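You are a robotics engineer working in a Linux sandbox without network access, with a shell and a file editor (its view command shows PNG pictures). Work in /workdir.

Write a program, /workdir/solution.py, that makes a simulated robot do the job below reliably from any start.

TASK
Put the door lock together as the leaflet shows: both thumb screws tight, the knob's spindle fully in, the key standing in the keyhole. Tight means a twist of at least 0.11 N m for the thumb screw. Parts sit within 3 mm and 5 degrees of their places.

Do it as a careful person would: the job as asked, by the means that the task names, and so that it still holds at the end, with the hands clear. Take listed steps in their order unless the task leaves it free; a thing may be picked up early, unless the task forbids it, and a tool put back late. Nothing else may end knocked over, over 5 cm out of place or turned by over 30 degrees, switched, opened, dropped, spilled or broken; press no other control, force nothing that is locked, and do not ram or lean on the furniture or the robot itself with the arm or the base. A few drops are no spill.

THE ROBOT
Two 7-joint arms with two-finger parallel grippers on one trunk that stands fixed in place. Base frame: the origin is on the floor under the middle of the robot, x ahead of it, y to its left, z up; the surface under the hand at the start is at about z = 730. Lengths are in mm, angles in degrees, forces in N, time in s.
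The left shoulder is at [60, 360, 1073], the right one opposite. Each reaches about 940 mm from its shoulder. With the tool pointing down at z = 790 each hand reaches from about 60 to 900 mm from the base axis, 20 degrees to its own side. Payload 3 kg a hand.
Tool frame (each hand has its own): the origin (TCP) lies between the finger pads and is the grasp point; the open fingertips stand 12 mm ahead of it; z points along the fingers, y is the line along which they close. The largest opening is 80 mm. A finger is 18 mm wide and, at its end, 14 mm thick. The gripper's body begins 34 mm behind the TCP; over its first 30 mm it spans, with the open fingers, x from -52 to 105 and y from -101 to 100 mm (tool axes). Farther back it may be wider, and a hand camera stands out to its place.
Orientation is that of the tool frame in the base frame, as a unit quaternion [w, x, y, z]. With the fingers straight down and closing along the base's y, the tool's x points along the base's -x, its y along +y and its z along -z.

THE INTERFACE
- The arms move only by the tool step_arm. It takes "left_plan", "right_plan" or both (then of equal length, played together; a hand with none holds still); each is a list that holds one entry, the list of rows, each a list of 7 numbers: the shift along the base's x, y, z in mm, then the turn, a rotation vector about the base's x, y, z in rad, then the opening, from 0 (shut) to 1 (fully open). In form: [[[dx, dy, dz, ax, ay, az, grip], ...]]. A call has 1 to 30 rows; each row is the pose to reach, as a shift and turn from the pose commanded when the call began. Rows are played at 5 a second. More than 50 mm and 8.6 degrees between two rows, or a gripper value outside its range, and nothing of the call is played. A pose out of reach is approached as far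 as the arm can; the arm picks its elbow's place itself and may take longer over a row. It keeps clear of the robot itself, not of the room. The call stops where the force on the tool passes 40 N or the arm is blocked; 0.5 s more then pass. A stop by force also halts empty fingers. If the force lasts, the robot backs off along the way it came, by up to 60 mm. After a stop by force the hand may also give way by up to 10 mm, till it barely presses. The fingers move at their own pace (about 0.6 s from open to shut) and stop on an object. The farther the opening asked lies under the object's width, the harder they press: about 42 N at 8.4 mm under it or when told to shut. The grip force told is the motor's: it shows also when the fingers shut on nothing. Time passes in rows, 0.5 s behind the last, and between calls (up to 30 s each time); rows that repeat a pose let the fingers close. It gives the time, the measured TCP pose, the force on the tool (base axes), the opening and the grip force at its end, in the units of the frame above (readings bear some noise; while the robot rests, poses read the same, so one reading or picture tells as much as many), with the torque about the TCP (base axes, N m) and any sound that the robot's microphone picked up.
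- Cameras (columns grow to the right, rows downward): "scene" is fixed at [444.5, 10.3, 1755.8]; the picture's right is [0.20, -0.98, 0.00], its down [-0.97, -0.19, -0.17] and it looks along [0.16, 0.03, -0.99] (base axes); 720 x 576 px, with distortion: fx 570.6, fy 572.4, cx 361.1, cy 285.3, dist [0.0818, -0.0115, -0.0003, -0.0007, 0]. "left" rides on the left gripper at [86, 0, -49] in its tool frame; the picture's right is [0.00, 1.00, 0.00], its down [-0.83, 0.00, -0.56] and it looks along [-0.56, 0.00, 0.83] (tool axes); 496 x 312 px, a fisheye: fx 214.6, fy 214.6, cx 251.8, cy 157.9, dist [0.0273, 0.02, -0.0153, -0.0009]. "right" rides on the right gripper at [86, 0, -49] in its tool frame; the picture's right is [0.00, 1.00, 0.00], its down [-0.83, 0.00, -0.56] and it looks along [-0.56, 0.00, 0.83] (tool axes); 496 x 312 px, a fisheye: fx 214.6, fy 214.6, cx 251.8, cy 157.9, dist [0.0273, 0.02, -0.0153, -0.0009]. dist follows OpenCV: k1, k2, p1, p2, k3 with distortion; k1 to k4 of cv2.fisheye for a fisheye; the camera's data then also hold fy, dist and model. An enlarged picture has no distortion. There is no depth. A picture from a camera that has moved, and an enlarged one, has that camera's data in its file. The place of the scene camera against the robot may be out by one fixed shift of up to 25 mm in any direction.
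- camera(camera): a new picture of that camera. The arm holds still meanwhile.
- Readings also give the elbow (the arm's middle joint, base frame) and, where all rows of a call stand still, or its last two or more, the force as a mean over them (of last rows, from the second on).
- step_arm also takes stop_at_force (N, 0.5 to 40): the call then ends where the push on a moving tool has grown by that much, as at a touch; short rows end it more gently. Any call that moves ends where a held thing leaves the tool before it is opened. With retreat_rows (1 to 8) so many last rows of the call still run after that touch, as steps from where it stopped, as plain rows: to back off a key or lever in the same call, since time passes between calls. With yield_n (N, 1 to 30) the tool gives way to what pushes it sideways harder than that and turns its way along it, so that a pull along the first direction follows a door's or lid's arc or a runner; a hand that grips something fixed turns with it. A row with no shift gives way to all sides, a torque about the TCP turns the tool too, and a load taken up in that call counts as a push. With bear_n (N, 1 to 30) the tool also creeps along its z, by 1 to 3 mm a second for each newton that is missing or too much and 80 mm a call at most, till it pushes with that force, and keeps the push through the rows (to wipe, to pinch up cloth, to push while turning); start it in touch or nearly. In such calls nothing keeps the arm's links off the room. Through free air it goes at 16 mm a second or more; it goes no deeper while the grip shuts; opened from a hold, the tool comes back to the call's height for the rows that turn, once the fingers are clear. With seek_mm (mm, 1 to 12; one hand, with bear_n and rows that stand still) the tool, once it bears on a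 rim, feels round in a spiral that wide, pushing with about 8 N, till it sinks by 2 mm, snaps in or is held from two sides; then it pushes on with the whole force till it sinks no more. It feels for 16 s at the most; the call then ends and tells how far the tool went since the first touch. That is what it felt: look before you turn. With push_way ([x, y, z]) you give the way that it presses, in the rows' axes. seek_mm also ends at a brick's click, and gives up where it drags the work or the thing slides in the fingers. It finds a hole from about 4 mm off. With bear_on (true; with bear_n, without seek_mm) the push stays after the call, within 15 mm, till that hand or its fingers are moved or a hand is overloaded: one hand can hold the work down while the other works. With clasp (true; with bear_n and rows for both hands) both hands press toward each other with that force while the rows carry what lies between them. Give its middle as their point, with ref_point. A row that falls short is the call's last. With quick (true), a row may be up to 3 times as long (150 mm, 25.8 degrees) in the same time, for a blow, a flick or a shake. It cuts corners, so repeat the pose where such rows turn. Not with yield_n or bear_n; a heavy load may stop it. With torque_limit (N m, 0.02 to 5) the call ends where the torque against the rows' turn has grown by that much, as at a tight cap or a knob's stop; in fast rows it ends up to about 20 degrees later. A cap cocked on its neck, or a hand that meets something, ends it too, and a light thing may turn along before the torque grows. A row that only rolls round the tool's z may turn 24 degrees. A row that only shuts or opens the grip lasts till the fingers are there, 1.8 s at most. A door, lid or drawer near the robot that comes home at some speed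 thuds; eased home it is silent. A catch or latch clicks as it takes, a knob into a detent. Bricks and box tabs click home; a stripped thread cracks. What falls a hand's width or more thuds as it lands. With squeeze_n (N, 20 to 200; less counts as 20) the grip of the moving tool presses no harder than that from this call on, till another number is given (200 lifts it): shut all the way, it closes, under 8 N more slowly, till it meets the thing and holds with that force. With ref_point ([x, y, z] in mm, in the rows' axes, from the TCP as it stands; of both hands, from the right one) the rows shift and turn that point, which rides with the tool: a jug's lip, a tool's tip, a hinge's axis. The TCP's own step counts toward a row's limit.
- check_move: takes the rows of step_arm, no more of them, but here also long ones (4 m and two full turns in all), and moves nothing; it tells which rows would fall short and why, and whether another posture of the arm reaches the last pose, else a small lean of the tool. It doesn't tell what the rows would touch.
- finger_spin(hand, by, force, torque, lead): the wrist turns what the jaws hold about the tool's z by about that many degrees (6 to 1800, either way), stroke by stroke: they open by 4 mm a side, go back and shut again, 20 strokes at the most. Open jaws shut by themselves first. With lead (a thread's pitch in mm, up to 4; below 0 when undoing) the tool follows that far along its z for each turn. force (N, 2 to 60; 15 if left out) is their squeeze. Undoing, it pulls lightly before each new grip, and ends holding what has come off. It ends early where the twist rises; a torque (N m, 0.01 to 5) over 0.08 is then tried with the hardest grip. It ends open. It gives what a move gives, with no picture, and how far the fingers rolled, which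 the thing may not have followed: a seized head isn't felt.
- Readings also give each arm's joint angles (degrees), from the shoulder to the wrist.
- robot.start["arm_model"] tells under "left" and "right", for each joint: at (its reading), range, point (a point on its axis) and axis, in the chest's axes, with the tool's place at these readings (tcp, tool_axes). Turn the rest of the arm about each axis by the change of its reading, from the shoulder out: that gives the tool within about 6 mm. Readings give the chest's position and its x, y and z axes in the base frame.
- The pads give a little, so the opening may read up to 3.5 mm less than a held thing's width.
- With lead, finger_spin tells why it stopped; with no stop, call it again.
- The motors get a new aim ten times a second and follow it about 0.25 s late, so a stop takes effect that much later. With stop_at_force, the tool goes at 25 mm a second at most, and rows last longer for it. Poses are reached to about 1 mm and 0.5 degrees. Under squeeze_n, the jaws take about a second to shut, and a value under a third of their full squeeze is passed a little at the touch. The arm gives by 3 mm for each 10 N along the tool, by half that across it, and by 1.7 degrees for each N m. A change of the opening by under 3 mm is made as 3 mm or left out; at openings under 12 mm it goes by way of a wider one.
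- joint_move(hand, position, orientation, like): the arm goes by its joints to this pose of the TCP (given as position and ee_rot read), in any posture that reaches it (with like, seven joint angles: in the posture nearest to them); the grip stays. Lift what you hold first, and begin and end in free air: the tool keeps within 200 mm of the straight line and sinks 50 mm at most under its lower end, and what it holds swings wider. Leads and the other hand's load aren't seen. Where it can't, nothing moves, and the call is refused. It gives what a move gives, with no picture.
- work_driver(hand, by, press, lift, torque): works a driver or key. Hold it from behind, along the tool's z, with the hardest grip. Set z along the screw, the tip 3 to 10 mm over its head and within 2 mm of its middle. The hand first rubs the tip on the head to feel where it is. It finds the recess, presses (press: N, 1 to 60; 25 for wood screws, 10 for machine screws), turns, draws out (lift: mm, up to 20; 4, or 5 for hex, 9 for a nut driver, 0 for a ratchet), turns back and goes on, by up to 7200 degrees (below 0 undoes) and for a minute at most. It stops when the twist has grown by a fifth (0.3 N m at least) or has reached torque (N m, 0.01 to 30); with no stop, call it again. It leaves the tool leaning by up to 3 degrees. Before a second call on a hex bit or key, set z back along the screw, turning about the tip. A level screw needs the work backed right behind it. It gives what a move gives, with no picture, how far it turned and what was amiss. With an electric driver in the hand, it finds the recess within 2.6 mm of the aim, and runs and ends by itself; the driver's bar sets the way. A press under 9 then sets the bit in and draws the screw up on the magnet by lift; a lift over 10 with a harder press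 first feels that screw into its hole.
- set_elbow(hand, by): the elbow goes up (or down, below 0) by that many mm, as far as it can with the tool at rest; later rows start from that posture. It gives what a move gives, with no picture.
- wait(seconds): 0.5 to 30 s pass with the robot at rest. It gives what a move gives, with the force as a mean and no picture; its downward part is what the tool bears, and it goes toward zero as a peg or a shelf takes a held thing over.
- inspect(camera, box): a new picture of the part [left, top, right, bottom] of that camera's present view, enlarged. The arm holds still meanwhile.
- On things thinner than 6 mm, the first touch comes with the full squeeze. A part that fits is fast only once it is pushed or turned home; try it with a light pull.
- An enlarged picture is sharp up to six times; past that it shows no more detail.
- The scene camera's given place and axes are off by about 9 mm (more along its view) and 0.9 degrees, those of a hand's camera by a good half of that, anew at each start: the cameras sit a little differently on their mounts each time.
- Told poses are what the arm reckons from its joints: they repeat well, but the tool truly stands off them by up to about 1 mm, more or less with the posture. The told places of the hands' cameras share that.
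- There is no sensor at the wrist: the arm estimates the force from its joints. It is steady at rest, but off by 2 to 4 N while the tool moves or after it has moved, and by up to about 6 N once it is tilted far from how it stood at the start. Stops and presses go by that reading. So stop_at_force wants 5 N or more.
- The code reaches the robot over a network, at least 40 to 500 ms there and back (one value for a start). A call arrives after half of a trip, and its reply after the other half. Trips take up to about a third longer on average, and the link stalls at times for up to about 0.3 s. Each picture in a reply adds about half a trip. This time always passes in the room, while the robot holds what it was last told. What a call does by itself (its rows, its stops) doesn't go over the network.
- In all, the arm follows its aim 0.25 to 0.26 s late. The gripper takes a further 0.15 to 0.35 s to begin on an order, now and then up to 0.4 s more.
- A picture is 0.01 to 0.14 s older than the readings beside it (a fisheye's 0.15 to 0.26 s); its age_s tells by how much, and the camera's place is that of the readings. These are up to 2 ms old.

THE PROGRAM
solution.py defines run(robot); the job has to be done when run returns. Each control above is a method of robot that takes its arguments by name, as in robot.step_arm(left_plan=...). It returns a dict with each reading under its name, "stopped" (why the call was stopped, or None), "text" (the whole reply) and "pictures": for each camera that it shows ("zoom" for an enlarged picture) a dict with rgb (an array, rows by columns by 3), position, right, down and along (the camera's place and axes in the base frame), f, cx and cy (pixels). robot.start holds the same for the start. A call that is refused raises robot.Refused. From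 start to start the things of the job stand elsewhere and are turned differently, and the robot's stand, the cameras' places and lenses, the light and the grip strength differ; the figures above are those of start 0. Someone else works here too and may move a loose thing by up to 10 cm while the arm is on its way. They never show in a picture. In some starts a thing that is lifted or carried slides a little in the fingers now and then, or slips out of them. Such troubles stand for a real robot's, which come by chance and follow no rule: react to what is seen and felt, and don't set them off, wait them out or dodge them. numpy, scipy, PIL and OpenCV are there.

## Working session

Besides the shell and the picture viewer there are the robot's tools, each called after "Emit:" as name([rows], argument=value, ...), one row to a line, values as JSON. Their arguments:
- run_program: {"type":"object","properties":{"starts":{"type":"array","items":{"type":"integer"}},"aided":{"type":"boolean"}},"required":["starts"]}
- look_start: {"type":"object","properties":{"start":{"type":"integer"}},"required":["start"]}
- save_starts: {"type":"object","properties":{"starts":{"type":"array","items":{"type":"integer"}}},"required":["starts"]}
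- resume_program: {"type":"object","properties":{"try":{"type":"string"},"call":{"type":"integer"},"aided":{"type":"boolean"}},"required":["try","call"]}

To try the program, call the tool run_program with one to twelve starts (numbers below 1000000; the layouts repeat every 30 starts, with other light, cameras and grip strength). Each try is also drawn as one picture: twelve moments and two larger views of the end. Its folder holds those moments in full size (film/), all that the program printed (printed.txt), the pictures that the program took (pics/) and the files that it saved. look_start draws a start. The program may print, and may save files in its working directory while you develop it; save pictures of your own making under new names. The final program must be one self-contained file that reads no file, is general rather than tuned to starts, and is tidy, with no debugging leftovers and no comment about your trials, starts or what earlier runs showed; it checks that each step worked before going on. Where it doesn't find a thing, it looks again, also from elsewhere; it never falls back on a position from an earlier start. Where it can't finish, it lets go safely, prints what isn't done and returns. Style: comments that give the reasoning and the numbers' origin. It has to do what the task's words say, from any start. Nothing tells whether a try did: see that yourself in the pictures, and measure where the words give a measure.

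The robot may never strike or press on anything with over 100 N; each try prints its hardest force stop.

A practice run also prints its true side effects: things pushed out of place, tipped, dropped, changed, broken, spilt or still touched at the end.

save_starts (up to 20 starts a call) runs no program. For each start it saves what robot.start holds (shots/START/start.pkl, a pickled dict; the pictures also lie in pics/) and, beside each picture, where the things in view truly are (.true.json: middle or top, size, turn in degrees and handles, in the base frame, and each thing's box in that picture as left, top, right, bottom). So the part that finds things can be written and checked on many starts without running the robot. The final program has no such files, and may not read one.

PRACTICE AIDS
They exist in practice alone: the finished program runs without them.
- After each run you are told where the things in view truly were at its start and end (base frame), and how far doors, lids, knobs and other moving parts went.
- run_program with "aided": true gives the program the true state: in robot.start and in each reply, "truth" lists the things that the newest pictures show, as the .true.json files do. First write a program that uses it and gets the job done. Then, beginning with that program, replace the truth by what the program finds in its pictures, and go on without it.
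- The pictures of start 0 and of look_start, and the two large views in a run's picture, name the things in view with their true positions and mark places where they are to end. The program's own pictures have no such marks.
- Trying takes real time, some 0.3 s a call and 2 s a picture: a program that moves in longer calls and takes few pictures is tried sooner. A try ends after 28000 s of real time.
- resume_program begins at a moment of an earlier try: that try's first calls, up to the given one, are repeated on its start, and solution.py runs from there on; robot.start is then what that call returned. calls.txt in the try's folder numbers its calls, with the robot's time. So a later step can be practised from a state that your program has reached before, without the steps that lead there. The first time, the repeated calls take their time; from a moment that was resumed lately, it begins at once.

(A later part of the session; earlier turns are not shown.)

Emit:
run_program(starts=[1,2,3,4,5,6,7,8,9,10,11,12])

```text
start 1: the program ran to its end; ended at 35 s after 29 calls; force stops 0; side effects: none; picture: runs/011_start1/film.png
truly, at the start (base frame, mm): lock case middle [693.0, 50.0, 742.0], turned 122.0 degrees; dead bolt middle [599.0, 369.0, 737.0], turned -68.0 degrees; latch bolt middle [689.0, 338.0, 737.0], turned 98.0 degrees; square-holed follower middle [686.0, -128.0, 739.0], turned -162.0 degrees; latch spring middle [611.0, 224.0, 737.0], turned -9.0 degrees; lock lever middle [782.0, 335.0, 751.0], turned 0.0 degrees; lock lever middle [782.0, 280.0, 751.0], turned 0.0 degrees; lock lever middle [782.0, 225.0, 751.0], turned 0.0 degrees; lock cover middle [815.0, -306.0, 746.0], turned -88.0 degrees; door knob middle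 [567.0, -213.0, 767.0], turned 50.0 degrees; iron key middle [675.0, -305.0, 774.0], turned -108.0 degrees; thumb screw middle [703.0, -219.0, 767.0], turned -108.0 degrees; thumb screw middle [689.0, -262.0, 767.0], turned -108.0 degrees; screw holder middle [680.0, -290.0, 748.0], turned -108.0 degrees; lever holder middle [785.0, 280.0, 740.0], turned -90.0 degrees; cover holder middle [811.0, -188.0, 739.0], turned -93.0 degrees
truly, at the end (base frame, mm): lock case middle [693.0, 50.0, 742.0], turned 122.0 degrees; dead bolt middle [599.0, 369.0, 737.0], turned -68.0 degrees; latch bolt middle [689.0, 338.0, 737.0], turned 98.0 degrees; square-holed follower middle [686.0, -128.0, 739.0], turned -162.0 degrees; latch spring middle [611.0, 224.0, 737.0], turned -9.0 degrees; lock lever middle [782.0, 335.0, 751.0], turned 0.0 degrees; lock lever middle [782.0, 280.0, 751.0], turned 0.0 degrees; lock lever middle [782.0, 225.0, 751.0], turned 0.0 degrees; lock cover middle [815.0, -306.0, 746.0], turned -88.0 degrees; door knob middle [567.0, -213.0, 767.0], turned 50.0 degrees; iron key middle [675.0, -305.0, 774.0], turned -108.0 degrees; thumb screw middle [703.0, -219.0, 767.0], turned -108.0 degrees; thumb screw middle [689.0, -262.0, 767.0], turned -108.0 degrees; screw holder middle [680.0, -290.0, 748.0], turned -108.0 degrees; cover holder middle [811.0, -188.0, 739.0], turned -93.0 degrees

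start 2: the program ran to its end; ended at 29 s after 29 calls; force stops 0; side effects: none; picture: runs/011_start2/film.png
truly, at the start (base frame, mm): lock case middle [660.0, 32.0, 742.0], turned -12.0 degrees; dead bolt middle [643.0, 430.0, 737.0], turned -90.0 degrees; latch bolt middle [692.0, 203.0, 737.0], turned -122.0 degrees; square-holed follower middle [602.0, 140.0, 739.0], turned 75.0 degrees; latch spring middle [811.0, -49.0, 737.0], turned -132.0 degrees; lock lever middle [806.0, 282.0, 751.0], turned 13.0 degrees; lock lever middle [818.0, 228.0, 751.0], turned 13.0 degrees; lock lever middle [830.0, 174.0, 751.0], turned 13.0 degrees; lock cover middle [791.0, -194.0, 755.0], turned -100.0 degrees; door knob middle [574.0, -149.0, 767.0], turned 9.0 degrees; iron key middle [660.0, -207.0, 774.0], turned -97.0 degrees; thumb screw middle [670.0, -118.0, 767.0], turned -97.0 degrees; thumb screw middle [665.0, -162.0, 767.0], turned -97.0 degrees; screw holder middle [662.0, -192.0, 748.0], turned -97.0 degrees; cover holder middle [814.0, -210.0, 739.0], turned -106.0 degrees; lever holder middle [821.0, 229.0, 740.0], turned -77.0 degrees
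truly, at the end (base frame, mm): lock case middle [660.0, 32.0, 742.0], turned -12.0 degrees; dead bolt middle [643.0, 430.0, 737.0], turned -90.0 degrees; latch bolt middle [692.0, 203.0, 737.0], turned -122.0 degrees; square-holed follower middle [602.0, 140.0, 739.0], turned 75.0 degrees; latch spring middle [811.0, -49.0, 737.0], turned -132.0 degrees; lock lever middle [806.0, 282.0, 751.0], turned 13.0 degrees; lock lever middle [818.0, 228.0, 751.0], turned 13.0 degrees; lock lever middle [830.0, 174.0, 751.0], turned 13.0 degrees; lock cover middle [791.0, -194.0, 755.0], turned -100.0 degrees; door knob middle [574.0, -149.0, 767.0], turned 9.0 degrees; iron key middle [660.0, -207.0, 774.0], turned -97.0 degrees; thumb screw middle [670.0, -118.0, 767.0], turned -97.0 degrees; thumb screw middle [665.0, -162.0, 767.0], turned -97.0 degrees; screw holder middle [662.0, -192.0, 748.0], turned -97.0 degrees; cover holder middle [814.0, -210.0, 739.0], turned -106.0 degrees

start 3: the program ran to its end; ended at 29 s after 29 calls; force stops 0; side effects: none; picture: runs/011_start3/film.png
truly, at the start (base frame, mm): lock case middle [728.0, 76.0, 742.0], turned -2.0 degrees; dead bolt middle [644.0, 469.0, 737.0], turned -39.0 degrees; latch bolt middle [603.0, 21.0, 737.0], turned 84.0 degrees; square-holed follower middle [648.0, 335.0, 739.0], turned 119.0 degrees; latch spring middle [568.0, 269.0, 737.0], turned 79.0 degrees; lock lever middle [781.0, 307.0, 751.0], turned -13.0 degrees; lock lever middle [769.0, 253.0, 751.0], turned -13.0 degrees; lock lever middle [757.0, 200.0, 751.0], turned -13.0 degrees; lock cover middle [763.0, -267.0, 737.0], turned -4.0 degrees; door knob middle [685.0, -395.0, 767.0], turned 60.0 degrees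; iron key middle [626.0, -227.0, 774.0], turned -82.0 degrees; thumb screw middle [614.0, -138.0, 767.0], turned -82.0 degrees; thumb screw middle [620.0, -182.0, 767.0], turned -82.0 degrees; screw holder middle [624.0, -212.0, 748.0], turned -82.0 degrees; cover holder middle [791.0, -138.0, 739.0], turned -107.0 degrees; lever holder middle [772.0, 253.0, 740.0], turned -103.0 degrees
truly, at the end (base frame, mm): lock case middle [728.0, 76.0, 742.0], turned -2.0 degrees; dead bolt middle [644.0, 469.0, 737.0], turned -39.0 degrees; latch bolt middle [603.0, 21.0, 737.0], turned 84.0 degrees; square-holed follower middle [648.0, 335.0, 739.0], turned 119.0 degrees; latch spring middle [568.0, 269.0, 737.0], turned 79.0 degrees; lock lever middle [781.0, 307.0, 751.0], turned -13.0 degrees; lock lever middle [769.0, 253.0, 751.0], turned -13.0 degrees; lock lever middle [757.0, 200.0, 751.0], turned -13.0 degrees; lock cover middle [763.0, -267.0, 737.0], turned -4.0 degrees; door knob middle [685.0, -395.0, 767.0], turned 60.0 degrees; iron key middle [626.0, -227.0, 774.0], turned -82.0 degrees; thumb screw middle [614.0, -138.0, 767.0], turned -82.0 degrees; thumb screw middle [620.0, -182.0, 767.0], turned -82.0 degrees; screw holder middle [624.0, -212.0, 748.0], turned -82.0 degrees; cover holder middle [791.0, -138.0, 739.0], turned -107.0 degrees

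start 4: the program ran to its end; ended at 36 s after 29 calls; force stops 0; side effects: none; picture: runs/011_start4/film.png
truly, at the start (base frame, mm): lock case middle [695.0, -34.0, 742.0], turned 153.0 degrees; dead bolt middle [669.0, 186.0, 737.0], turned -92.0 degrees; latch bolt middle [735.0, 247.0, 737.0], turned -96.0 degrees; square-holed follower middle [686.0, 86.0, 739.0], turned 177.0 degrees; latch spring middle [890.0, 86.0, 737.0], turned -10.0 degrees; lock lever middle [820.0, 268.0, 751.0], turned 19.0 degrees; lock lever middle [838.0, 215.0, 751.0], turned 19.0 degrees; lock lever middle [855.0, 163.0, 751.0], turned 19.0 degrees; lock cover middle [857.0, -361.0, 746.0], turned 84.0 degrees; door knob middle [712.0, -481.0, 767.0], turned -34.0 degrees; iron key middle [638.0, -293.0, 774.0], turned -105.0 degrees; thumb screw middle [662.0, -207.0, 767.0], turned -105.0 degrees; thumb screw middle [650.0, -250.0, 767.0], turned -105.0 degrees; screw holder middle [642.0, -279.0, 748.0], turned -105.0 degrees; cover holder middle [844.0, -237.0, 739.0], turned -86.0 degrees
truly, at the end (base frame, mm): lock case middle [695.0, -34.0, 742.0], turned 153.0 degrees; dead bolt middle [669.0, 186.0, 737.0], turned -92.0 degrees; latch bolt middle [735.0, 247.0, 737.0], turned -96.0 degrees; square-holed follower middle [686.0, 86.0, 739.0], turned 177.0 degrees; latch spring middle [890.0, 86.0, 737.0], turned -10.0 degrees; lock lever middle [820.0, 268.0, 751.0], turned 19.0 degrees; lock lever middle [838.0, 215.0, 751.0], turned 19.0 degrees; lock lever middle [855.0, 163.0, 751.0], turned 19.0 degrees; lock cover middle [857.0, -361.0, 746.0], turned 84.0 degrees; door knob middle [712.0, -481.0, 767.0], turned -34.0 degrees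; iron key middle [638.0, -293.0, 774.0], turned -105.0 degrees; thumb screw middle [662.0, -207.0, 767.0], turned -105.0 degrees; thumb screw middle [650.0, -250.0, 767.0], turned -105.0 degrees; screw holder middle [642.0, -279.0, 748.0], turned -105.0 degrees; cover holder middle [844.0, -237.0, 739.0], turned -86.0 degrees

start 5: the program ran to its end; ended at 27 s after 29 calls; force stops 0; side effects: none; picture: runs/011_start5/film.png
truly, at the start (base frame, mm): lock case middle [668.0, -136.0, 742.0], turned 179.0 degrees; dead bolt middle [595.0, 76.0, 737.0], turned 85.0 degrees; latch bolt middle [672.0, 182.0, 737.0], turned -94.0 degrees; square-holed follower middle [795.0, 49.0, 739.0], turned -39.0 degrees; latch spring middle [560.0, -259.0, 737.0], turned -172.0 degrees; lock lever middle [772.0, 271.0, 751.0], turned 19.0 degrees; lock lever middle [789.0, 219.0, 751.0], turned 19.0 degrees; lock lever middle [807.0, 167.0, 751.0], turned 19.0 degrees; lock cover middle [771.0, -363.0, 750.0], turned -61.0 degrees; door knob middle [574.0, -389.0, 767.0], turned -175.0 degrees; iron key middle [639.0, -340.0, 774.0], turned -90.0 degrees; thumb screw middle [639.0, -250.0, 767.0], turned -90.0 degrees; thumb screw middle [639.0, -295.0, 767.0], turned -90.0 degrees; screw holder middle [639.0, -325.0, 748.0], turned -90.0 degrees; lever holder middle [793.0, 220.0, 740.0], turned -71.0 degrees; cover holder middle [766.0, -281.0, 739.0], turned -82.0 degrees
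truly, at the end (base frame, mm): lock case middle [668.0, -136.0, 742.0], turned 179.0 degrees; dead bolt middle [595.0, 76.0, 737.0], turned 85.0 degrees; latch bolt middle [672.0, 182.0, 737.0], turned -94.0 degrees; square-holed follower middle [795.0, 49.0, 739.0], turned -39.0 degrees; latch spring middle [560.0, -259.0, 737.0], turned -172.0 degrees; lock lever middle [772.0, 271.0, 751.0], turned 19.0 degrees; lock lever middle [789.0, 219.0, 751.0], turned 19.0 degrees; lock lever middle [807.0, 167.0, 751.0], turned 19.0 degrees; lock cover middle [771.0, -363.0, 750.0], turned -61.0 degrees; door knob middle [574.0, -389.0, 767.0], turned -175.0 degrees; iron key middle [639.0, -340.0, 774.0], turned -90.0 degrees; thumb screw middle [639.0, -250.0, 767.0], turned -90.0 degrees; thumb screw middle [639.0, -295.0, 767.0], turned -90.0 degrees; screw holder middle [639.0, -325.0, 748.0], turned -90.0 degrees; cover holder middle [766.0, -281.0, 739.0], turned -82.0 degrees

start 6: the program ran to its end; ended at 30 s after 29 calls; force stops 0; side effects: none; picture: runs/011_start6/film.png
truly, at the start (base frame, mm): lock case middle [731.0, 51.0, 742.0], turned -114.0 degrees; dead bolt middle [553.0, 227.0, 737.0], turned 102.0 degrees; latch bolt middle [617.0, 302.0, 737.0], turned 89.0 degrees; square-holed follower middle [718.0, 435.0, 739.0], turned -150.0 degrees; latch spring middle [675.0, 187.0, 737.0], turned 28.0 degrees; lock lever middle [823.0, 317.0, 751.0], turned -14.0 degrees; lock lever middle [810.0, 264.0, 751.0], turned -14.0 degrees; lock lever middle [797.0, 210.0, 751.0], turned -14.0 degrees; lock cover middle [825.0, -192.0, 754.0], turned -88.0 degrees; door knob middle [590.0, -308.0, 767.0], turned -62.0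 degrees; iron key middle [649.0, -176.0, 774.0], turned -77.0 degrees; thumb screw middle [629.0, -89.0, 767.0], turned -77.0 degrees; thumb screw middle [639.0, -132.0, 767.0], turned -77.0 degrees; screw holder middle [646.0, -162.0, 748.0], turned -77.0 degrees; cover holder middle [778.0, -163.0, 739.0], turned -78.0 degrees
truly, at the end (base frame, mm): lock case middle [731.0, 51.0, 742.0], turned -114.0 degrees; dead bolt middle [553.0, 227.0, 737.0], turned 102.0 degrees; latch bolt middle [617.0, 302.0, 737.0], turned 89.0 degrees; square-holed follower middle [718.0, 435.0, 739.0], turned -150.0 degrees; latch spring middle [675.0, 187.0, 737.0], turned 28.0 degrees; lock lever middle [823.0, 317.0, 751.0], turned -14.0 degrees; lock lever middle [810.0, 264.0, 751.0], turned -14.0 degrees; lock lever middle [797.0, 210.0, 751.0], turned -14.0 degrees; lock cover middle [825.0, -192.0, 754.0], turned -88.0 degrees; door knob middle [590.0, -308.0, 767.0], turned -62.0 degrees; iron key middle [649.0, -176.0, 774.0], turned -77.0 degrees; thumb screw middle [629.0, -89.0, 767.0], turned -77.0 degrees; thumb screw middle [639.0, -132.0, 767.0], turned -77.0 degrees; screw holder middle [646.0, -162.0, 748.0], turned -77.0 degrees; cover holder middle [778.0, -163.0, 739.0], turned -78.0 degrees

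start 7: the program ran to its end; ended at 28 s after 29 calls; force stops 0; side effects: none; picture: runs/011_start7/film.png
truly, at the start (base frame, mm): lock case middle [649.0, -1.0, 742.0], turned 87.0 degrees; dead bolt middle [703.0, 180.0, 737.0], turned 74.0 degrees; latch bolt middle [657.0, 400.0, 737.0], turned -129.0 degrees; square-holed follower middle [599.0, 162.0, 739.0], turned -66.0 degrees; latch spring middle [808.0, 20.0, 737.0], turned 2.0 degrees; lock lever middle [803.0, 359.0, 751.0], turned -2.0 degrees; lock lever middle [801.0, 304.0, 751.0], turned -2.0 degrees; lock lever middle [798.0, 249.0, 751.0], turned -2.0 degrees; lock cover middle [791.0, -242.0, 751.0], turned -105.0 degrees; door knob middle [574.0, -297.0, 767.0], turned 89.0 degrees; iron key middle [665.0, -302.0, 774.0], turned -87.0 degrees; thumb screw middle [661.0, -212.0, 767.0], turned -87.0 degrees; thumb screw middle [663.0, -257.0, 767.0], turned -87.0 degrees; screw holder middle [664.0, -287.0, 748.0], turned -87.0 degrees; cover holder middle [794.0, -167.0, 739.0], turned -109.0 degrees; lever holder middle [804.0, 304.0, 740.0], turned -92.0 degrees
truly, at the end (base frame, mm): lock case middle [649.0, -1.0, 742.0], turned 87.0 degrees; dead bolt middle [703.0, 180.0, 737.0], turned 74.0 degrees; latch bolt middle [657.0, 400.0, 737.0], turned -129.0 degrees; square-holed follower middle [599.0, 162.0, 739.0], turned -66.0 degrees; latch spring middle [808.0, 20.0, 737.0], turned 2.0 degrees; lock lever middle [803.0, 359.0, 751.0], turned -2.0 degrees; lock lever middle [801.0, 304.0, 751.0], turned -2.0 degrees; lock lever middle [798.0, 249.0, 751.0], turned -2.0 degrees; lock cover middle [791.0, -242.0, 751.0], turned -105.0 degrees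; door knob middle [574.0, -297.0, 767.0], turned 89.0 degrees; iron key middle [665.0, -302.0, 774.0], turned -87.0 degrees; thumb screw middle [661.0, -212.0, 767.0], turned -87.0 degrees; thumb screw middle [663.0, -257.0, 767.0], turned -87.0 degrees; screw holder middle [664.0, -287.0, 748.0], turned -87.0 degrees; cover holder middle [794.0, -167.0, 739.0], turned -109.0 degrees

start 8: the program ran to its end; ended at 29 s after 29 calls; force stops 0; side effects: none; picture: runs/011_start8/film.png
truly, at the start (base frame, mm): lock case middle [786.0, 15.0, 742.0], turned 104.0 degrees; dead bolt middle [594.0, 252.0, 737.0], turned -169.0 degrees; latch bolt middle [620.0, 62.0, 737.0], turned 150.0 degrees; square-holed follower middle [685.0, 156.0, 739.0], turned 37.0 degrees; latch spring middle [860.0, -191.0, 737.0], turned -69.0 degrees; lock lever middle [781.0, 282.0, 751.0], turned -8.0 degrees; lock lever middle [773.0, 228.0, 751.0], turned -8.0 degrees; lock lever middle [765.0, 173.0, 751.0], turned -8.0 degrees; lock cover middle [772.0, -311.0, 737.0], turned 167.0 degrees; door knob middle [575.0, -382.0, 767.0], turned -87.0 degrees; iron key middle [627.0, -233.0, 774.0], turned -82.0 degrees; thumb screw middle [614.0, -144.0, 767.0], turned -82.0 degrees; thumb screw middle [621.0, -188.0, 767.0], turned -82.0 degrees; screw holder middle [625.0, -218.0, 748.0], turned -82.0 degrees; cover holder middle [770.0, -170.0, 739.0], turned -90.0 degrees; lever holder middle [777.0, 227.0, 740.0], turned -98.0 degrees
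truly, at the end (base frame, mm): lock case middle [786.0, 15.0, 742.0], turned 104.0 degrees; dead bolt middle [594.0, 252.0, 737.0], turned -169.0 degrees; latch bolt middle [620.0, 62.0, 737.0], turned 150.0 degrees; square-holed follower middle [685.0, 156.0, 739.0], turned 37.0 degrees; latch spring middle [860.0, -191.0, 737.0], turned -69.0 degrees; lock lever middle [781.0, 282.0, 751.0], turned -8.0 degrees; lock lever middle [773.0, 228.0, 751.0], turned -8.0 degrees; lock lever middle [765.0, 173.0, 751.0], turned -8.0 degrees; lock cover middle [772.0, -311.0, 737.0], turned 167.0 degrees; door knob middle [575.0, -382.0, 767.0], turned -87.0 degrees; iron key middle [627.0, -233.0, 774.0], turned -82.0 degrees; thumb screw middle [614.0, -144.0, 767.0], turned -82.0 degrees; thumb screw middle [621.0, -188.0, 767.0], turned -82.0 degrees; screw holder middle [625.0, -218.0, 748.0], turned -82.0 degrees; cover holder middle [770.0, -170.0, 739.0], turned -90.0 degrees

start 9: the program ran to its end; ended at 36 s after 29 calls; force stops 0; side effects: none; picture: runs/011_start9/film.png
truly, at the start (base frame, mm): lock case middle [807.0, 80.0, 742.0], turned 118.0 degrees; dead bolt middle [643.0, 352.0, 737.0], turned 72.0 degrees; latch bolt middle [657.0, 110.0, 737.0], turned 69.0 degrees; square-holed follower middle [682.0, -32.0, 739.0], turned -72.0 degrees; latch spring middle [579.0, -98.0, 737.0], turned -162.0 degrees; lock lever middle [737.0, 441.0, 751.0], turned 4.0 degrees; lock lever middle [741.0, 386.0, 751.0], turned 4.0 degrees; lock lever middle [746.0, 331.0, 751.0], turned 4.0 degrees; lock cover middle [813.0, -200.0, 750.0], turned 113.0 degrees; door knob middle [723.0, -339.0, 767.0], turned 88.0 degrees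; iron key middle [680.0, -197.0, 774.0], turned -92.0 degrees; thumb screw middle [684.0, -107.0, 767.0], turned -92.0 degrees; thumb screw middle [682.0, -152.0, 767.0], turned -92.0 degrees; lever holder middle [745.0, 386.0, 740.0], turned -86.0 degrees; screw holder middle [681.0, -182.0, 748.0], turned -92.0 degrees; cover holder middle [813.0, -122.0, 739.0], turned -73.0 degrees
truly, at the end (base frame, mm): lock case middle [807.0, 80.0, 742.0], turned 118.0 degrees; dead bolt middle [643.0, 352.0, 737.0], turned 72.0 degrees; latch bolt middle [657.0, 110.0, 737.0], turned 69.0 degrees; square-holed follower middle [682.0, -32.0, 739.0], turned -72.0 degrees; latch spring middle [579.0, -98.0, 737.0], turned -162.0 degrees; lock lever middle [737.0, 441.0, 751.0], turned 4.0 degrees; lock lever middle [741.0, 386.0, 751.0], turned 4.0 degrees; lock lever middle [746.0, 331.0, 751.0], turned 4.0 degrees; lock cover middle [813.0, -200.0, 750.0], turned 113.0 degrees; door knob middle [723.0, -339.0, 767.0], turned 88.0 degrees; iron key middle [680.0, -197.0, 774.0], turned -92.0 degrees; thumb screw middle [684.0, -107.0, 767.0], turned -92.0 degrees; thumb screw middle [682.0, -152.0, 767.0], turned -92.0 degrees; screw holder middle [681.0, -182.0, 748.0], turned -92.0 degrees; cover holder middle [813.0, -122.0, 739.0], turned -73.0 degrees; lever holder middle [745.0, 386.0, 740.0], turned -86.0 degrees

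start 10: the program ran to its end; ended at 28 s after 29 calls; force stops 0; side effects: none; picture: runs/011_start10/film.png
truly, at the start (base frame, mm): lock case middle [692.0, -13.0, 742.0], turned 2.0 degrees; dead bolt middle [633.0, 265.0, 737.0], turned 152.0 degrees; latch bolt middle [679.0, 153.0, 737.0], turned -8.0 degrees; square-holed follower middle [847.0, 46.0, 739.0], turned 87.0 degrees; latch spring middle [879.0, -105.0, 737.0], turned -173.0 degrees; lock lever middle [817.0, 340.0, 751.0], turned -10.0 degrees; lock lever middle [808.0, 286.0, 751.0], turned -10.0 degrees; lock lever middle [799.0, 232.0, 751.0], turned -10.0 degrees; lock cover middle [847.0, -221.0, 753.0], turned 89.0 degrees; door knob middle [726.0, -411.0, 767.0], turned -46.0 degrees; iron key middle [687.0, -245.0, 774.0], turned -67.0 degrees; thumb screw middle [652.0, -162.0, 767.0], turned -67.0 degrees; thumb screw middle [670.0, -203.0, 767.0], turned -67.0 degrees; screw holder middle [681.0, -231.0, 748.0], turned -67.0 degrees; lever holder middle [812.0, 286.0, 740.0], turned -100.0 degrees
truly, at the end (base frame, mm): lock case middle [692.0, -13.0, 742.0], turned 2.0 degrees; dead bolt middle [633.0, 265.0, 737.0], turned 152.0 degrees; latch bolt middle [679.0, 153.0, 737.0], turned -8.0 degrees; square-holed follower middle [847.0, 46.0, 739.0], turned 87.0 degrees; latch spring middle [879.0, -105.0, 737.0], turned -173.0 degrees; lock lever middle [817.0, 340.0, 751.0], turned -10.0 degrees; lock lever middle [808.0, 286.0, 751.0], turned -10.0 degrees; lock lever middle [799.0, 232.0, 751.0], turned -10.0 degrees; lock cover middle [847.0, -221.0, 753.0], turned 89.0 degrees; door knob middle [726.0, -411.0, 767.0], turned -46.0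 degrees; iron key middle [687.0, -245.0, 774.0], turned -67.0 degrees; thumb screw middle [652.0, -162.0, 767.0], turned -67.0 degrees; thumb screw middle [670.0, -203.0, 767.0], turned -67.0 degrees; screw holder middle [681.0, -231.0, 748.0], turned -67.0 degrees; cover holder middle [812.0, -279.0, 739.0], turned -84.0 degrees

start 11: the program ran to its end; ended at 31 s after 29 calls; force stops 0; side effects: none; picture: runs/011_start11/film.png
truly, at the start (base frame, mm): lock case middle [671.0, 79.0, 742.0], turned 60.0 degrees; dead bolt middle [570.0, 367.0, 737.0], turned 38.0 degrees; latch bolt middle [655.0, 345.0, 737.0], turned -90.0 degrees; square-holed follower middle [787.0, 0.0, 739.0], turned 15.0 degrees; latch spring middle [586.0, -291.0, 737.0], turned 171.0 degrees; lock lever middle [791.0, 419.0, 751.0], turned 1.0 degrees; lock lever middle [791.0, 364.0, 751.0], turned 1.0 degrees; lock lever middle [792.0, 309.0, 751.0], turned 1.0 degrees; lock cover middle [791.0, -265.0, 748.0], turned 51.0 degrees; door knob middle [582.0, -349.0, 767.0], turned 89.0 degrees; iron key middle [640.0, -156.0, 774.0], turned -87.0 degrees; thumb screw middle [636.0, -66.0, 767.0], turned -87.0 degrees; thumb screw middle [638.0, -111.0, 767.0], turned -87.0 degrees; screw holder middle [640.0, -141.0, 748.0], turned -87.0 degrees; cover holder middle [764.0, -165.0, 739.0], turned -85.0 degrees; lever holder middle [795.0, 364.0, 740.0], turned -89.0 degrees
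truly, at the end (base frame, mm): lock case middle [671.0, 79.0, 742.0], turned 60.0 degrees; dead bolt middle [570.0, 367.0, 737.0], turned 38.0 degrees; latch bolt middle [655.0, 345.0, 737.0], turned -90.0 degrees; square-holed follower middle [787.0, 0.0, 739.0], turned 15.0 degrees; latch spring middle [586.0, -291.0, 737.0], turned 171.0 degrees; lock lever middle [791.0, 419.0, 751.0], turned 1.0 degrees; lock lever middle [791.0, 364.0, 751.0], turned 1.0 degrees; lock lever middle [792.0, 309.0, 751.0], turned 1.0 degrees; lock cover middle [791.0, -265.0, 748.0], turned 51.0 degrees; door knob middle [582.0, -349.0, 767.0], turned 89.0 degrees; iron key middle [640.0, -156.0, 774.0], turned -87.0 degrees; thumb screw middle [636.0, -66.0, 767.0], turned -87.0 degrees; thumb screw middle [638.0, -111.0, 767.0], turned -87.0 degrees; screw holder middle [640.0, -141.0, 748.0], turned -87.0 degrees; cover holder middle [764.0, -165.0, 739.0], turned -85.0 degrees; lever holder middle [795.0, 364.0, 740.0], turned -89.0 degrees

start 12: the program ran to its end; ended at 30 s after 29 calls; force stops 0; side effects: none; picture: runs/011_start12/film.png
truly, at the start (base frame, mm): lock case middle [707.0, -71.0, 742.0], turned 167.0 degrees; dead bolt middle [585.0, 245.0, 737.0], turned -136.0 degrees; latch bolt middle [674.0, 241.0, 737.0], turned -89.0 degrees; square-holed follower middle [734.0, 37.0, 739.0], turned 64.0 degrees; latch spring middle [577.0, -35.0, 737.0], turned -87.0 degrees; lock lever middle [768.0, 331.0, 751.0], turned -2.0 degrees; lock lever middle [766.0, 276.0, 751.0], turned -2.0 degrees; lock lever middle [764.0, 221.0, 751.0], turned -2.0 degrees; lock cover middle [795.0, -350.0, 747.0], turned 88.0 degrees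; door knob middle [573.0, -266.0, 767.0], turned 82.0 degrees; iron key middle [600.0, -340.0, 774.0], turned -108.0 degrees; thumb screw middle [628.0, -254.0, 767.0], turned -108.0 degrees; thumb screw middle [614.0, -297.0, 767.0], turned -108.0 degrees; screw holder middle [605.0, -325.0, 748.0], turned -108.0 degrees; cover holder middle [745.0, -244.0, 739.0], turned -71.0 degrees; lever holder middle [770.0, 276.0, 740.0], turned -92.0 degrees
truly, at the end (base frame, mm): lock case middle [707.0, -71.0, 742.0], turned 167.0 degrees; dead bolt middle [585.0, 245.0, 737.0], turned -136.0 degrees; latch bolt middle [674.0, 241.0, 737.0], turned -89.0 degrees; square-holed follower middle [734.0, 37.0, 739.0], turned 64.0 degrees; latch spring middle [577.0, -35.0, 737.0], turned -87.0 degrees; lock lever middle [768.0, 331.0, 751.0], turned -2.0 degrees; lock lever middle [766.0, 276.0, 751.0], turned -2.0 degrees; lock lever middle [764.0, 221.0, 751.0], turned -2.0 degrees; lock cover middle [795.0, -350.0, 747.0], turned 88.0 degrees; door knob middle [573.0, -266.0, 767.0], turned 82.0 degrees; iron key middle [600.0, -340.0, 774.0], turned -108.0 degrees; thumb screw middle [628.0, -254.0, 767.0], turned -108.0 degrees; thumb screw middle [614.0, -297.0, 767.0], turned -108.0 degrees; screw holder middle [605.0, -325.0, 748.0], turned -108.0 degrees; cover holder middle [745.0, -244.0, 739.0], turned -71.0 degrees; lock leaflet middle [955.0, -18.0, 863.0], turned -87.0 degrees
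```

```bash
cd /workdir; ls -la --time-style=full-iso runs/011_start{1,2,3,12}/film.png runs/011_start{1,2,3,12}/solution.py; nproc; free -g | head -2
```

```text
-rw-r--r-- 1 agent agent 1346591 1970-01-01 00:00:00.000000000 +0000 runs/011_start1/film.png
-rw-r--r-- 1 agent agent    3442 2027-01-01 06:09:29.676906670 +0000 runs/011_start1/solution.py
-rw-r--r-- 1 agent agent 1169620 1970-01-01 00:00:00.000000000 +0000 runs/011_start12/film.png
-rw-r--r-- 1 agent agent    3442 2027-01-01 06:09:28.971250946 +0000 runs/011_start12/solution.py
-rw-r--r-- 1 agent agent 1072439 1970-01-01 00:00:00.000000000 +0000 runs/011_start2/film.png
-rw-r--r-- 1 agent agent    3442 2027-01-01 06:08:45.409794458 +0000 runs/011_start2/solution.py
-rw-r--r-- 1 agent agent 1136653 1970-01-01 00:00:00.000000000 +0000 runs/011_start3/film.png
-rw-r--r-- 1 agent agent    3442 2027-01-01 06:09:31.102564780 +0000 runs/011_start3/solution.py
2
               total        used        free      shared  buff/cache   available
Mem:               3           0           3           0           0           3
```

Emit:
run_program(starts=[13,14,15,16,17,18,19,20,21])

```text
start 13: the program ran to its end; ended at 32 s after 29 calls; force stops 0; side effects: none; picture: runs/012_start13/film.png
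truly, at the start (base frame, mm): lock case middle [796.0, 158.0, 742.0], turned 2.0 degrees; dead bolt middle [642.0, 369.0, 737.0], turned -64.0 degrees; latch bolt middle [756.0, 340.0, 737.0], turned -82.0 degrees; square-holed follower middle [824.0, 3.0, 739.0], turned 12.0 degrees; latch spring middle [751.0, -16.0, 737.0], turned -129.0 degrees; lock lever middle [856.0, 413.0, 751.0], turned -3.0 degrees; lock lever middle [853.0, 358.0, 751.0], turned -3.0 degrees; lock lever middle [850.0, 304.0, 751.0], turned -3.0 degrees; lock cover middle [831.0, -208.0, 753.0], turned 140.0 degrees; door knob middle [688.0, -347.0, 767.0], turned 145.0 degrees; iron key middle [620.0, -136.0, 774.0], turned -87.0 degrees; thumb screw middle [616.0, -46.0, 767.0], turned -87.0 degrees; thumb screw middle [618.0, -91.0, 767.0], turned -87.0 degrees; screw holder middle [620.0, -121.0, 748.0], turned -87.0 degrees; cover holder middle [830.0, -148.0, 739.0], turned -93.0 degrees
truly, at the end (base frame, mm): lock case middle [796.0, 158.0, 742.0], turned 2.0 degrees; dead bolt middle [642.0, 369.0, 737.0], turned -64.0 degrees; latch bolt middle [756.0, 340.0, 737.0], turned -82.0 degrees; square-holed follower middle [824.0, 3.0, 739.0], turned 12.0 degrees; latch spring middle [751.0, -16.0, 737.0], turned -129.0 degrees; lock lever middle [856.0, 413.0, 751.0], turned -3.0 degrees; lock lever middle [853.0, 358.0, 751.0], turned -3.0 degrees; lock lever middle [850.0, 304.0, 751.0], turned -3.0 degrees; lock cover middle [831.0, -208.0, 753.0], turned 140.0 degrees; door knob middle [688.0, -347.0, 767.0], turned 145.0 degrees; iron key middle [620.0, -136.0, 774.0], turned -87.0 degrees; thumb screw middle [616.0, -46.0, 767.0], turned -87.0 degrees; thumb screw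 middle [618.0, -91.0, 767.0], turned -87.0 degrees; screw holder middle [620.0, -121.0, 748.0], turned -87.0 degrees; cover holder middle [830.0, -148.0, 739.0], turned -93.0 degrees

start 14: the program ran to its end; ended at 30 s after 29 calls; force stops 0; side effects: none; picture: runs/012_start14/film.png
truly, at the start (base frame, mm): lock case middle [688.0, 19.0, 742.0], turned 4.0 degrees; dead bolt middle [605.0, 130.0, 737.0], turned 7.0 degrees; latch bolt middle [784.0, -137.0, 737.0], turned -112.0 degrees; square-holed follower middle [608.0, -87.0, 739.0], turned -180.0 degrees; latch spring middle [564.0, -96.0, 737.0], turned 86.0 degrees; lock lever middle [832.0, 264.0, 751.0], turned -15.0 degrees; lock lever middle [818.0, 211.0, 751.0], turned -15.0 degrees; lock lever middle [804.0, 158.0, 751.0], turned -15.0 degrees; lock cover middle [769.0, -346.0, 755.0], turned -80.0 degrees; door knob middle [611.0, -486.0, 767.0], turned 24.0 degrees; iron key middle [639.0, -343.0, 774.0], turned -87.0 degrees; thumb screw middle [634.0, -253.0, 767.0], turned -87.0 degrees; thumb screw middle [636.0, -298.0, 767.0], turned -87.0 degrees; screw holder middle [638.0, -328.0, 748.0], turned -87.0 degrees; cover holder middle [789.0, -312.0, 739.0], turned -113.0 degrees; lever holder middle [821.0, 210.0, 740.0], turned -105.0 degrees
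truly, at the end (base frame, mm): lock case middle [688.0, 19.0, 742.0], turned 4.0 degrees; dead bolt middle [605.0, 130.0, 737.0], turned 7.0 degrees; latch bolt middle [784.0, -137.0, 737.0], turned -112.0 degrees; square-holed follower middle [608.0, -87.0, 739.0], turned -180.0 degrees; latch spring middle [564.0, -96.0, 737.0], turned 86.0 degrees; lock lever middle [832.0, 264.0, 751.0], turned -15.0 degrees; lock lever middle [818.0, 211.0, 751.0], turned -15.0 degrees; lock lever middle [804.0, 158.0, 751.0], turned -15.0 degrees; lock cover middle [769.0, -346.0, 755.0], turned -80.0 degrees; door knob middle [611.0, -486.0, 767.0], turned 24.0 degrees; iron key middle [639.0, -343.0, 774.0], turned -87.0 degrees; thumb screw middle [634.0, -253.0, 767.0], turned -87.0 degrees; thumb screw middle [636.0, -298.0, 767.0], turned -87.0 degrees; screw holder middle [638.0, -328.0, 748.0], turned -87.0 degrees; cover holder middle [789.0, -312.0, 739.0], turned -113.0 degrees

start 15: the program ran to its end; ended at 45 s after 29 calls; force stops 0; side effects: none; picture: runs/012_start15/film.png
truly, at the start (base frame, mm): lock case middle [784.0, 48.0, 742.0], turned -82.0 degrees; dead bolt middle [624.0, 63.0, 737.0], turned 41.0 degrees; latch bolt middle [777.0, 196.0, 737.0], turned 9.0 degrees; square-holed follower middle [653.0, 481.0, 739.0], turned 84.0 degrees; latch spring middle [603.0, 218.0, 737.0], turned -148.0 degrees; lock lever middle [792.0, 396.0, 751.0], turned 1.0 degrees; lock lever middle [792.0, 341.0, 751.0], turned 1.0 degrees; lock lever middle [793.0, 286.0, 751.0], turned 1.0 degrees; lock cover middle [787.0, -197.0, 755.0], turned 104.0 degrees; door knob middle [652.0, -317.0, 745.0], turned 127.0 degrees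; iron key middle [612.0, -175.0, 774.0], turned -97.0 degrees; thumb screw middle [623.0, -85.0, 767.0], turned -97.0 degrees; thumb screw middle [618.0, -130.0, 767.0], turned -97.0 degrees; screw holder middle [614.0, -160.0, 748.0], turned -97.0 degrees; cover holder middle [788.0, -156.0, 739.0], turned -108.0 degrees; lever holder middle [796.0, 341.0, 740.0], turned -89.0 degrees
truly, at the end (base frame, mm): lock case middle [784.0, 48.0, 742.0], turned -82.0 degrees; dead bolt middle [624.0, 63.0, 737.0], turned 41.0 degrees; latch bolt middle [777.0, 196.0, 737.0], turned 9.0 degrees; square-holed follower middle [653.0, 481.0, 739.0], turned 84.0 degrees; latch spring middle [603.0, 218.0, 737.0], turned -148.0 degrees; lock lever middle [792.0, 396.0, 751.0], turned 1.0 degrees; lock lever middle [792.0, 341.0, 751.0], turned 1.0 degrees; lock lever middle [793.0, 286.0, 751.0], turned 1.0 degrees; lock cover middle [787.0, -197.0, 755.0], turned 104.0 degrees; door knob middle [652.0, -317.0, 745.0], turned 127.0 degrees; iron key middle [612.0, -175.0, 774.0], turned -97.0 degrees; thumb screw middle [623.0, -85.0, 767.0], turned -97.0 degrees; thumb screw middle [618.0, -130.0, 767.0], turned -97.0 degrees; screw holder middle [614.0, -160.0, 748.0], turned -97.0 degrees; cover holder middle [788.0, -156.0, 739.0], turned -108.0 degrees; lever holder middle [796.0, 341.0, 740.0], turned -89.0 degrees

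start 16: the program ran to its end; ended at 27 s after 29 calls; force stops 0; side effects: none; picture: runs/012_start16/film.png
truly, at the start (base frame, mm): lock case middle [730.0, 79.0, 742.0], turned 116.0 degrees; dead bolt middle [878.0, 511.0, 737.0], turned -64.0 degrees; latch bolt middle [618.0, 347.0, 737.0], turned -112.0 degrees; square-holed follower middle [549.0, 49.0, 739.0], turned 16.0 degrees; latch spring middle [601.0, 150.0, 737.0], turned 61.0 degrees; lock lever middle [764.0, 372.0, 751.0], turned 8.0 degrees; lock lever middle [772.0, 317.0, 751.0], turned 8.0 degrees; lock lever middle [779.0, 263.0, 751.0], turned 8.0 degrees; lock cover middle [747.0, -127.0, 755.0], turned -88.0 degrees; door knob middle [795.0, -268.0, 767.0], turned 26.0 degrees; iron key middle [615.0, -162.0, 774.0], turned -72.0 degrees; thumb screw middle [588.0, -76.0, 767.0], turned -72.0 degrees; thumb screw middle [602.0, -119.0, 767.0], turned -72.0 degrees; screw holder middle [611.0, -148.0, 748.0], turned -72.0 degrees; cover holder middle [747.0, -127.0, 739.0], turned -88.0 degrees; lever holder middle [775.0, 318.0, 740.0], turned -82.0 degrees
truly, at the end (base frame, mm): lock case middle [730.0, 79.0, 742.0], turned 116.0 degrees; dead bolt middle [878.0, 511.0, 737.0], turned -64.0 degrees; latch bolt middle [618.0, 347.0, 737.0], turned -112.0 degrees; square-holed follower middle [549.0, 49.0, 739.0], turned 16.0 degrees; latch spring middle [601.0, 150.0, 737.0], turned 61.0 degrees; lock lever middle [764.0, 372.0, 751.0], turned 8.0 degrees; lock lever middle [772.0, 317.0, 751.0], turned 8.0 degrees; lock lever middle [779.0, 263.0, 751.0], turned 8.0 degrees; lock cover middle [747.0, -127.0, 755.0], turned -88.0 degrees;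 door knob middle [795.0, -268.0, 767.0], turned 26.0 degrees; iron key middle [615.0, -162.0, 774.0], turned -72.0 degrees; thumb screw middle [588.0, -76.0, 767.0], turned -72.0 degrees; thumb screw middle [602.0, -119.0, 767.0], turned -72.0 degrees; screw holder middle [611.0, -148.0, 748.0], turned -72.0 degrees; cover holder middle [747.0, -127.0, 739.0], turned -88.0 degrees; lever holder middle [775.0, 318.0, 740.0], turned -82.0 degrees

start 17: the program ran to its end; ended at 40 s after 29 calls; force stops 0; side effects: none; picture: runs/012_start17/film.png
truly, at the start (base frame, mm): lock case middle [756.0, -6.0, 742.0], turned 5.0 degrees; dead bolt middle [659.0, 110.0, 737.0], turned 179.0 degrees; latch bolt middle [643.0, 226.0, 737.0], turned -100.0 degrees; square-holed follower middle [865.0, 301.0, 739.0], turned -108.0 degrees; latch spring middle [535.0, 204.0, 737.0], turned 62.0 degrees; lock lever middle [797.0, 215.0, 751.0], turned 4.0 degrees; lock lever middle [801.0, 160.0, 751.0], turned 4.0 degrees; lock lever middle [804.0, 105.0, 751.0], turned 4.0 degrees; lock cover middle [794.0, -209.0, 755.0], turned -14.0 degrees; door knob middle [588.0, -406.0, 767.0], turned -140.0 degrees; iron key middle [574.0, -239.0, 774.0], turned -90.0 degrees; thumb screw middle [573.0, -149.0, 767.0], turned -90.0 degrees; thumb screw middle [574.0, -194.0, 767.0], turned -90.0 degrees; screw holder middle [574.0, -224.0, 748.0], turned -90.0 degrees; cover holder middle [785.0, -161.0, 739.0], turned -116.0 degrees
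truly, at the end (base frame, mm): lock case middle [756.0, -6.0, 742.0], turned 5.0 degrees; dead bolt middle [659.0, 110.0, 737.0], turned 179.0 degrees; latch bolt middle [643.0, 226.0, 737.0], turned -100.0 degrees; square-holed follower middle [865.0, 301.0, 739.0], turned -108.0 degrees; latch spring middle [535.0, 204.0, 737.0], turned 62.0 degrees; lock lever middle [797.0, 215.0, 751.0], turned 4.0 degrees; lock lever middle [801.0, 160.0, 751.0], turned 4.0 degrees; lock lever middle [804.0, 105.0, 751.0], turned 4.0 degrees; lock cover middle [794.0, -209.0, 755.0], turned -14.0 degrees; door knob middle [588.0, -406.0, 767.0], turned -140.0 degrees; iron key middle [574.0, -239.0, 774.0], turned -90.0 degrees; thumb screw middle [573.0, -149.0, 767.0], turned -90.0 degrees; thumb screw middle [574.0, -194.0, 767.0], turned -90.0 degrees; screw holder middle [574.0, -224.0, 748.0], turned -90.0 degrees; cover holder middle [785.0, -161.0, 739.0], turned -116.0 degrees

start 18: the program ran to its end; ended at 37 s after 29 calls; force stops 0; side effects: none; picture: runs/012_start18/film.png
truly, at the start (base frame, mm): lock case middle [658.0, 59.0, 742.0], turned -174.0 degrees; dead bolt middle [598.0, 375.0, 737.0], turned -24.0 degrees; latch bolt middle [638.0, 208.0, 737.0], turned -63.0 degrees; square-holed follower middle [791.0, 107.0, 739.0], turned -166.0 degrees; latch spring middle [568.0, -384.0, 737.0], turned 103.0 degrees; lock lever middle [801.0, 284.0, 751.0], turned 12.0 degrees; lock lever middle [813.0, 230.0, 751.0], turned 12.0 degrees; lock lever middle [824.0, 177.0, 751.0], turned 12.0 degrees; lock cover middle [798.0, -138.0, 755.0], turned -63.0 degrees; door knob middle [576.0, -157.0, 767.0], turned 95.0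 degrees; iron key middle [652.0, -247.0, 774.0], turned -93.0 degrees; thumb screw middle [657.0, -157.0, 767.0], turned -93.0 degrees; thumb screw middle [655.0, -202.0, 767.0], turned -93.0 degrees; screw holder middle [653.0, -232.0, 748.0], turned -93.0 degrees; cover holder middle [779.0, -169.0, 739.0], turned -104.0 degrees; lever holder middle [816.0, 231.0, 740.0], turned -78.0 degrees
truly, at the end (base frame, mm): lock case middle [658.0, 59.0, 742.0], turned -174.0 degrees; dead bolt middle [598.0, 375.0, 737.0], turned -24.0 degrees; latch bolt middle [638.0, 208.0, 737.0], turned -63.0 degrees; square-holed follower middle [791.0, 107.0, 739.0], turned -166.0 degrees; latch spring middle [568.0, -384.0, 737.0], turned 103.0 degrees; lock lever middle [801.0, 284.0, 751.0], turned 12.0 degrees; lock lever middle [813.0, 230.0, 751.0], turned 12.0 degrees; lock lever middle [824.0, 177.0, 751.0], turned 12.0 degrees; lock cover middle [798.0, -138.0, 755.0], turned -63.0 degrees; door knob middle [576.0, -157.0, 767.0], turned 95.0 degrees; iron key middle [652.0, -247.0, 774.0], turned -93.0 degrees; thumb screw middle [657.0, -157.0, 767.0], turned -93.0 degrees; thumb screw middle [655.0, -202.0, 767.0], turned -93.0 degrees; screw holder middle [653.0, -232.0, 748.0], turned -93.0 degrees; cover holder middle [779.0, -169.0, 739.0], turned -104.0 degrees

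start 19: the program ran to its end; ended at 30 s after 29 calls; force stops 0; side effects: none; picture: runs/012_start19/film.png
truly, at the start (base frame, mm): lock case middle [655.0, 162.0, 742.0], turned 169.0 degrees; dead bolt middle [636.0, 446.0, 737.0], turned -97.0 degrees; latch bolt middle [798.0, 141.0, 737.0], turned 106.0 degrees; square-holed follower middle [755.0, 542.0, 739.0], turned 142.0 degrees; latch spring middle [704.0, 50.0, 737.0], turned 0.0 degrees; lock lever middle [821.0, 455.0, 751.0], turned 6.0 degrees; lock lever middle [827.0, 400.0, 751.0], turned 6.0 degrees; lock lever middle [833.0, 345.0, 751.0], turned 6.0 degrees; lock cover middle [841.0, 127.0, 746.0], turned 109.0 degrees; door knob middle [683.0, -310.0, 767.0], turned 53.0 degrees; iron key middle [685.0, -150.0, 774.0], turned -102.0 degrees; thumb screw middle [703.0, -62.0, 767.0], turned -102.0 degrees; thumb screw middle [694.0, -106.0, 767.0], turned -102.0 degrees; screw holder middle [688.0, -135.0, 748.0], turned -102.0 degrees; cover holder middle [820.0, -70.0, 739.0], turned -90.0 degrees; lever holder middle [830.0, 400.0, 740.0], turned -84.0 degrees
truly, at the end (base frame, mm): lock case middle [655.0, 162.0, 742.0], turned 169.0 degrees; dead bolt middle [636.0, 446.0, 737.0], turned -97.0 degrees; latch bolt middle [798.0, 141.0, 737.0], turned 106.0 degrees; square-holed follower middle [755.0, 542.0, 739.0], turned 142.0 degrees; latch spring middle [704.0, 50.0, 737.0], turned 0.0 degrees; lock lever middle [821.0, 455.0, 751.0], turned 6.0 degrees; lock lever middle [827.0, 400.0, 751.0], turned 6.0 degrees; lock lever middle [833.0, 345.0, 751.0], turned 6.0 degrees; lock cover middle [841.0, 127.0, 746.0], turned 109.0 degrees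; door knob middle [683.0, -310.0, 767.0], turned 53.0 degrees; iron key middle [685.0, -150.0, 774.0], turned -102.0 degrees; thumb screw middle [703.0, -62.0, 767.0], turned -102.0 degrees; thumb screw middle [694.0, -106.0, 767.0], turned -102.0 degrees; screw holder middle [688.0, -135.0, 748.0], turned -102.0 degrees; cover holder middle [820.0, -70.0, 739.0], turned -90.0 degrees

start 20: the program ran to its end; ended at 28 s after 29 calls; force stops 0; side effects: none; picture: runs/012_start20/film.png
truly, at the start (base frame, mm): lock case middle [646.0, 81.0, 742.0], turned -157.0 degrees; dead bolt middle [586.0, 238.0, 737.0], turned 66.0 degrees; latch bolt middle [677.0, 301.0, 737.0], turned -85.0 degrees; square-holed follower middle [619.0, 375.0, 739.0], turned 80.0 degrees; latch spring middle [812.0, -335.0, 737.0], turned 46.0 degrees; lock lever middle [785.0, 339.0, 751.0], turned 2.0 degrees; lock lever middle [786.0, 284.0, 751.0], turned 2.0 degrees; lock lever middle [788.0, 229.0, 751.0], turned 2.0 degrees; lock cover middle [810.0, -116.0, 750.0], turned -97.0 degrees; door knob middle [670.0, -90.0, 767.0], turned 163.0 degrees; iron key middle [635.0, -255.0, 774.0], turned -90.0 degrees; thumb screw middle [635.0, -165.0, 767.0], turned -90.0 degrees; thumb screw middle [635.0, -210.0, 767.0], turned -90.0 degrees; screw holder middle [635.0, -240.0, 748.0], turned -90.0 degrees; cover holder middle [771.0, -188.0, 739.0], turned -99.0 degrees; lock leaflet middle [1002.0, 72.0, 863.0], turned -92.0 degrees
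truly, at the end (base frame, mm): lock case middle [646.0, 81.0, 742.0], turned -157.0 degrees; dead bolt middle [586.0, 238.0, 737.0], turned 66.0 degrees; latch bolt middle [677.0, 301.0, 737.0], turned -85.0 degrees; square-holed follower middle [619.0, 375.0, 739.0], turned 80.0 degrees; latch spring middle [812.0, -335.0, 737.0], turned 46.0 degrees; lock lever middle [785.0, 339.0, 751.0], turned 2.0 degrees; lock lever middle [786.0, 284.0, 751.0], turned 2.0 degrees; lock lever middle [788.0, 229.0, 751.0], turned 2.0 degrees; lock cover middle [810.0, -116.0, 750.0], turned -97.0 degrees; door knob middle [670.0, -90.0, 767.0], turned 163.0 degrees; iron key middle [635.0, -255.0, 774.0], turned -90.0 degrees; thumb screw middle [635.0, -165.0, 767.0], turned -90.0 degrees; thumb screw middle [635.0, -210.0, 767.0], turned -90.0 degrees; screw holder middle [635.0, -240.0, 748.0], turned -90.0 degrees; cover holder middle [771.0, -188.0, 739.0], turned -99.0 degrees

start 21: the program ran to its end; ended at 27 s after 29 calls; force stops 0; side effects: none; picture: runs/012_start21/film.png
truly, at the start (base frame, mm): lock case middle [677.0, 34.0, 742.0], turned -5.0 degrees; dead bolt middle [657.0, 343.0, 737.0], turned -72.0 degrees; latch bolt middle [807.0, 30.0, 737.0], turned -92.0 degrees; square-holed follower middle [869.0, 259.0, 739.0], turned -3.0 degrees; latch spring middle [557.0, -276.0, 737.0], turned -164.0 degrees; lock lever middle [764.0, 332.0, 751.0], turned 4.0 degrees; lock lever middle [768.0, 277.0, 751.0], turned 4.0 degrees; lock lever middle [772.0, 223.0, 751.0], turned 4.0 degrees; lock cover middle [796.0, -292.0, 748.0], turned 2.0 degrees; door knob middle [806.0, -416.0, 767.0], turned 172.0 degrees;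 iron key middle [649.0, -285.0, 774.0], turned -98.0 degrees; thumb screw middle [662.0, -196.0, 767.0], turned -98.0 degrees; thumb screw middle [656.0, -240.0, 767.0], turned -98.0 degrees; screw holder middle [651.0, -270.0, 748.0], turned -98.0 degrees; cover holder middle [771.0, -213.0, 739.0], turned -84.0 degrees
truly, at the end (base frame, mm): lock case middle [677.0, 34.0, 742.0], turned -5.0 degrees; dead bolt middle [657.0, 343.0, 737.0], turned -72.0 degrees; latch bolt middle [807.0, 30.0, 737.0], turned -92.0 degrees; square-holed follower middle [869.0, 259.0, 739.0], turned -3.0 degrees; latch spring middle [557.0, -276.0, 737.0], turned -164.0 degrees; lock lever middle [764.0, 332.0, 751.0], turned 4.0 degrees; lock lever middle [768.0, 277.0, 751.0], turned 4.0 degrees; lock lever middle [772.0, 223.0, 751.0], turned 4.0 degrees; lock cover middle [796.0, -292.0, 748.0], turned 2.0 degrees; door knob middle [806.0, -416.0, 767.0], turned 172.0 degrees; iron key middle [649.0, -285.0, 774.0], turned -98.0 degrees; thumb screw middle [662.0, -196.0, 767.0], turned -98.0 degrees; thumb screw middle [656.0, -240.0, 767.0], turned -98.0 degrees; screw holder middle [651.0, -270.0, 748.0], turned -98.0 degrees; cover holder middle [771.0, -213.0, 739.0], turned -84.0 degrees; lever holder middle [772.0, 278.0, 740.0], turned -86.0 degrees
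```

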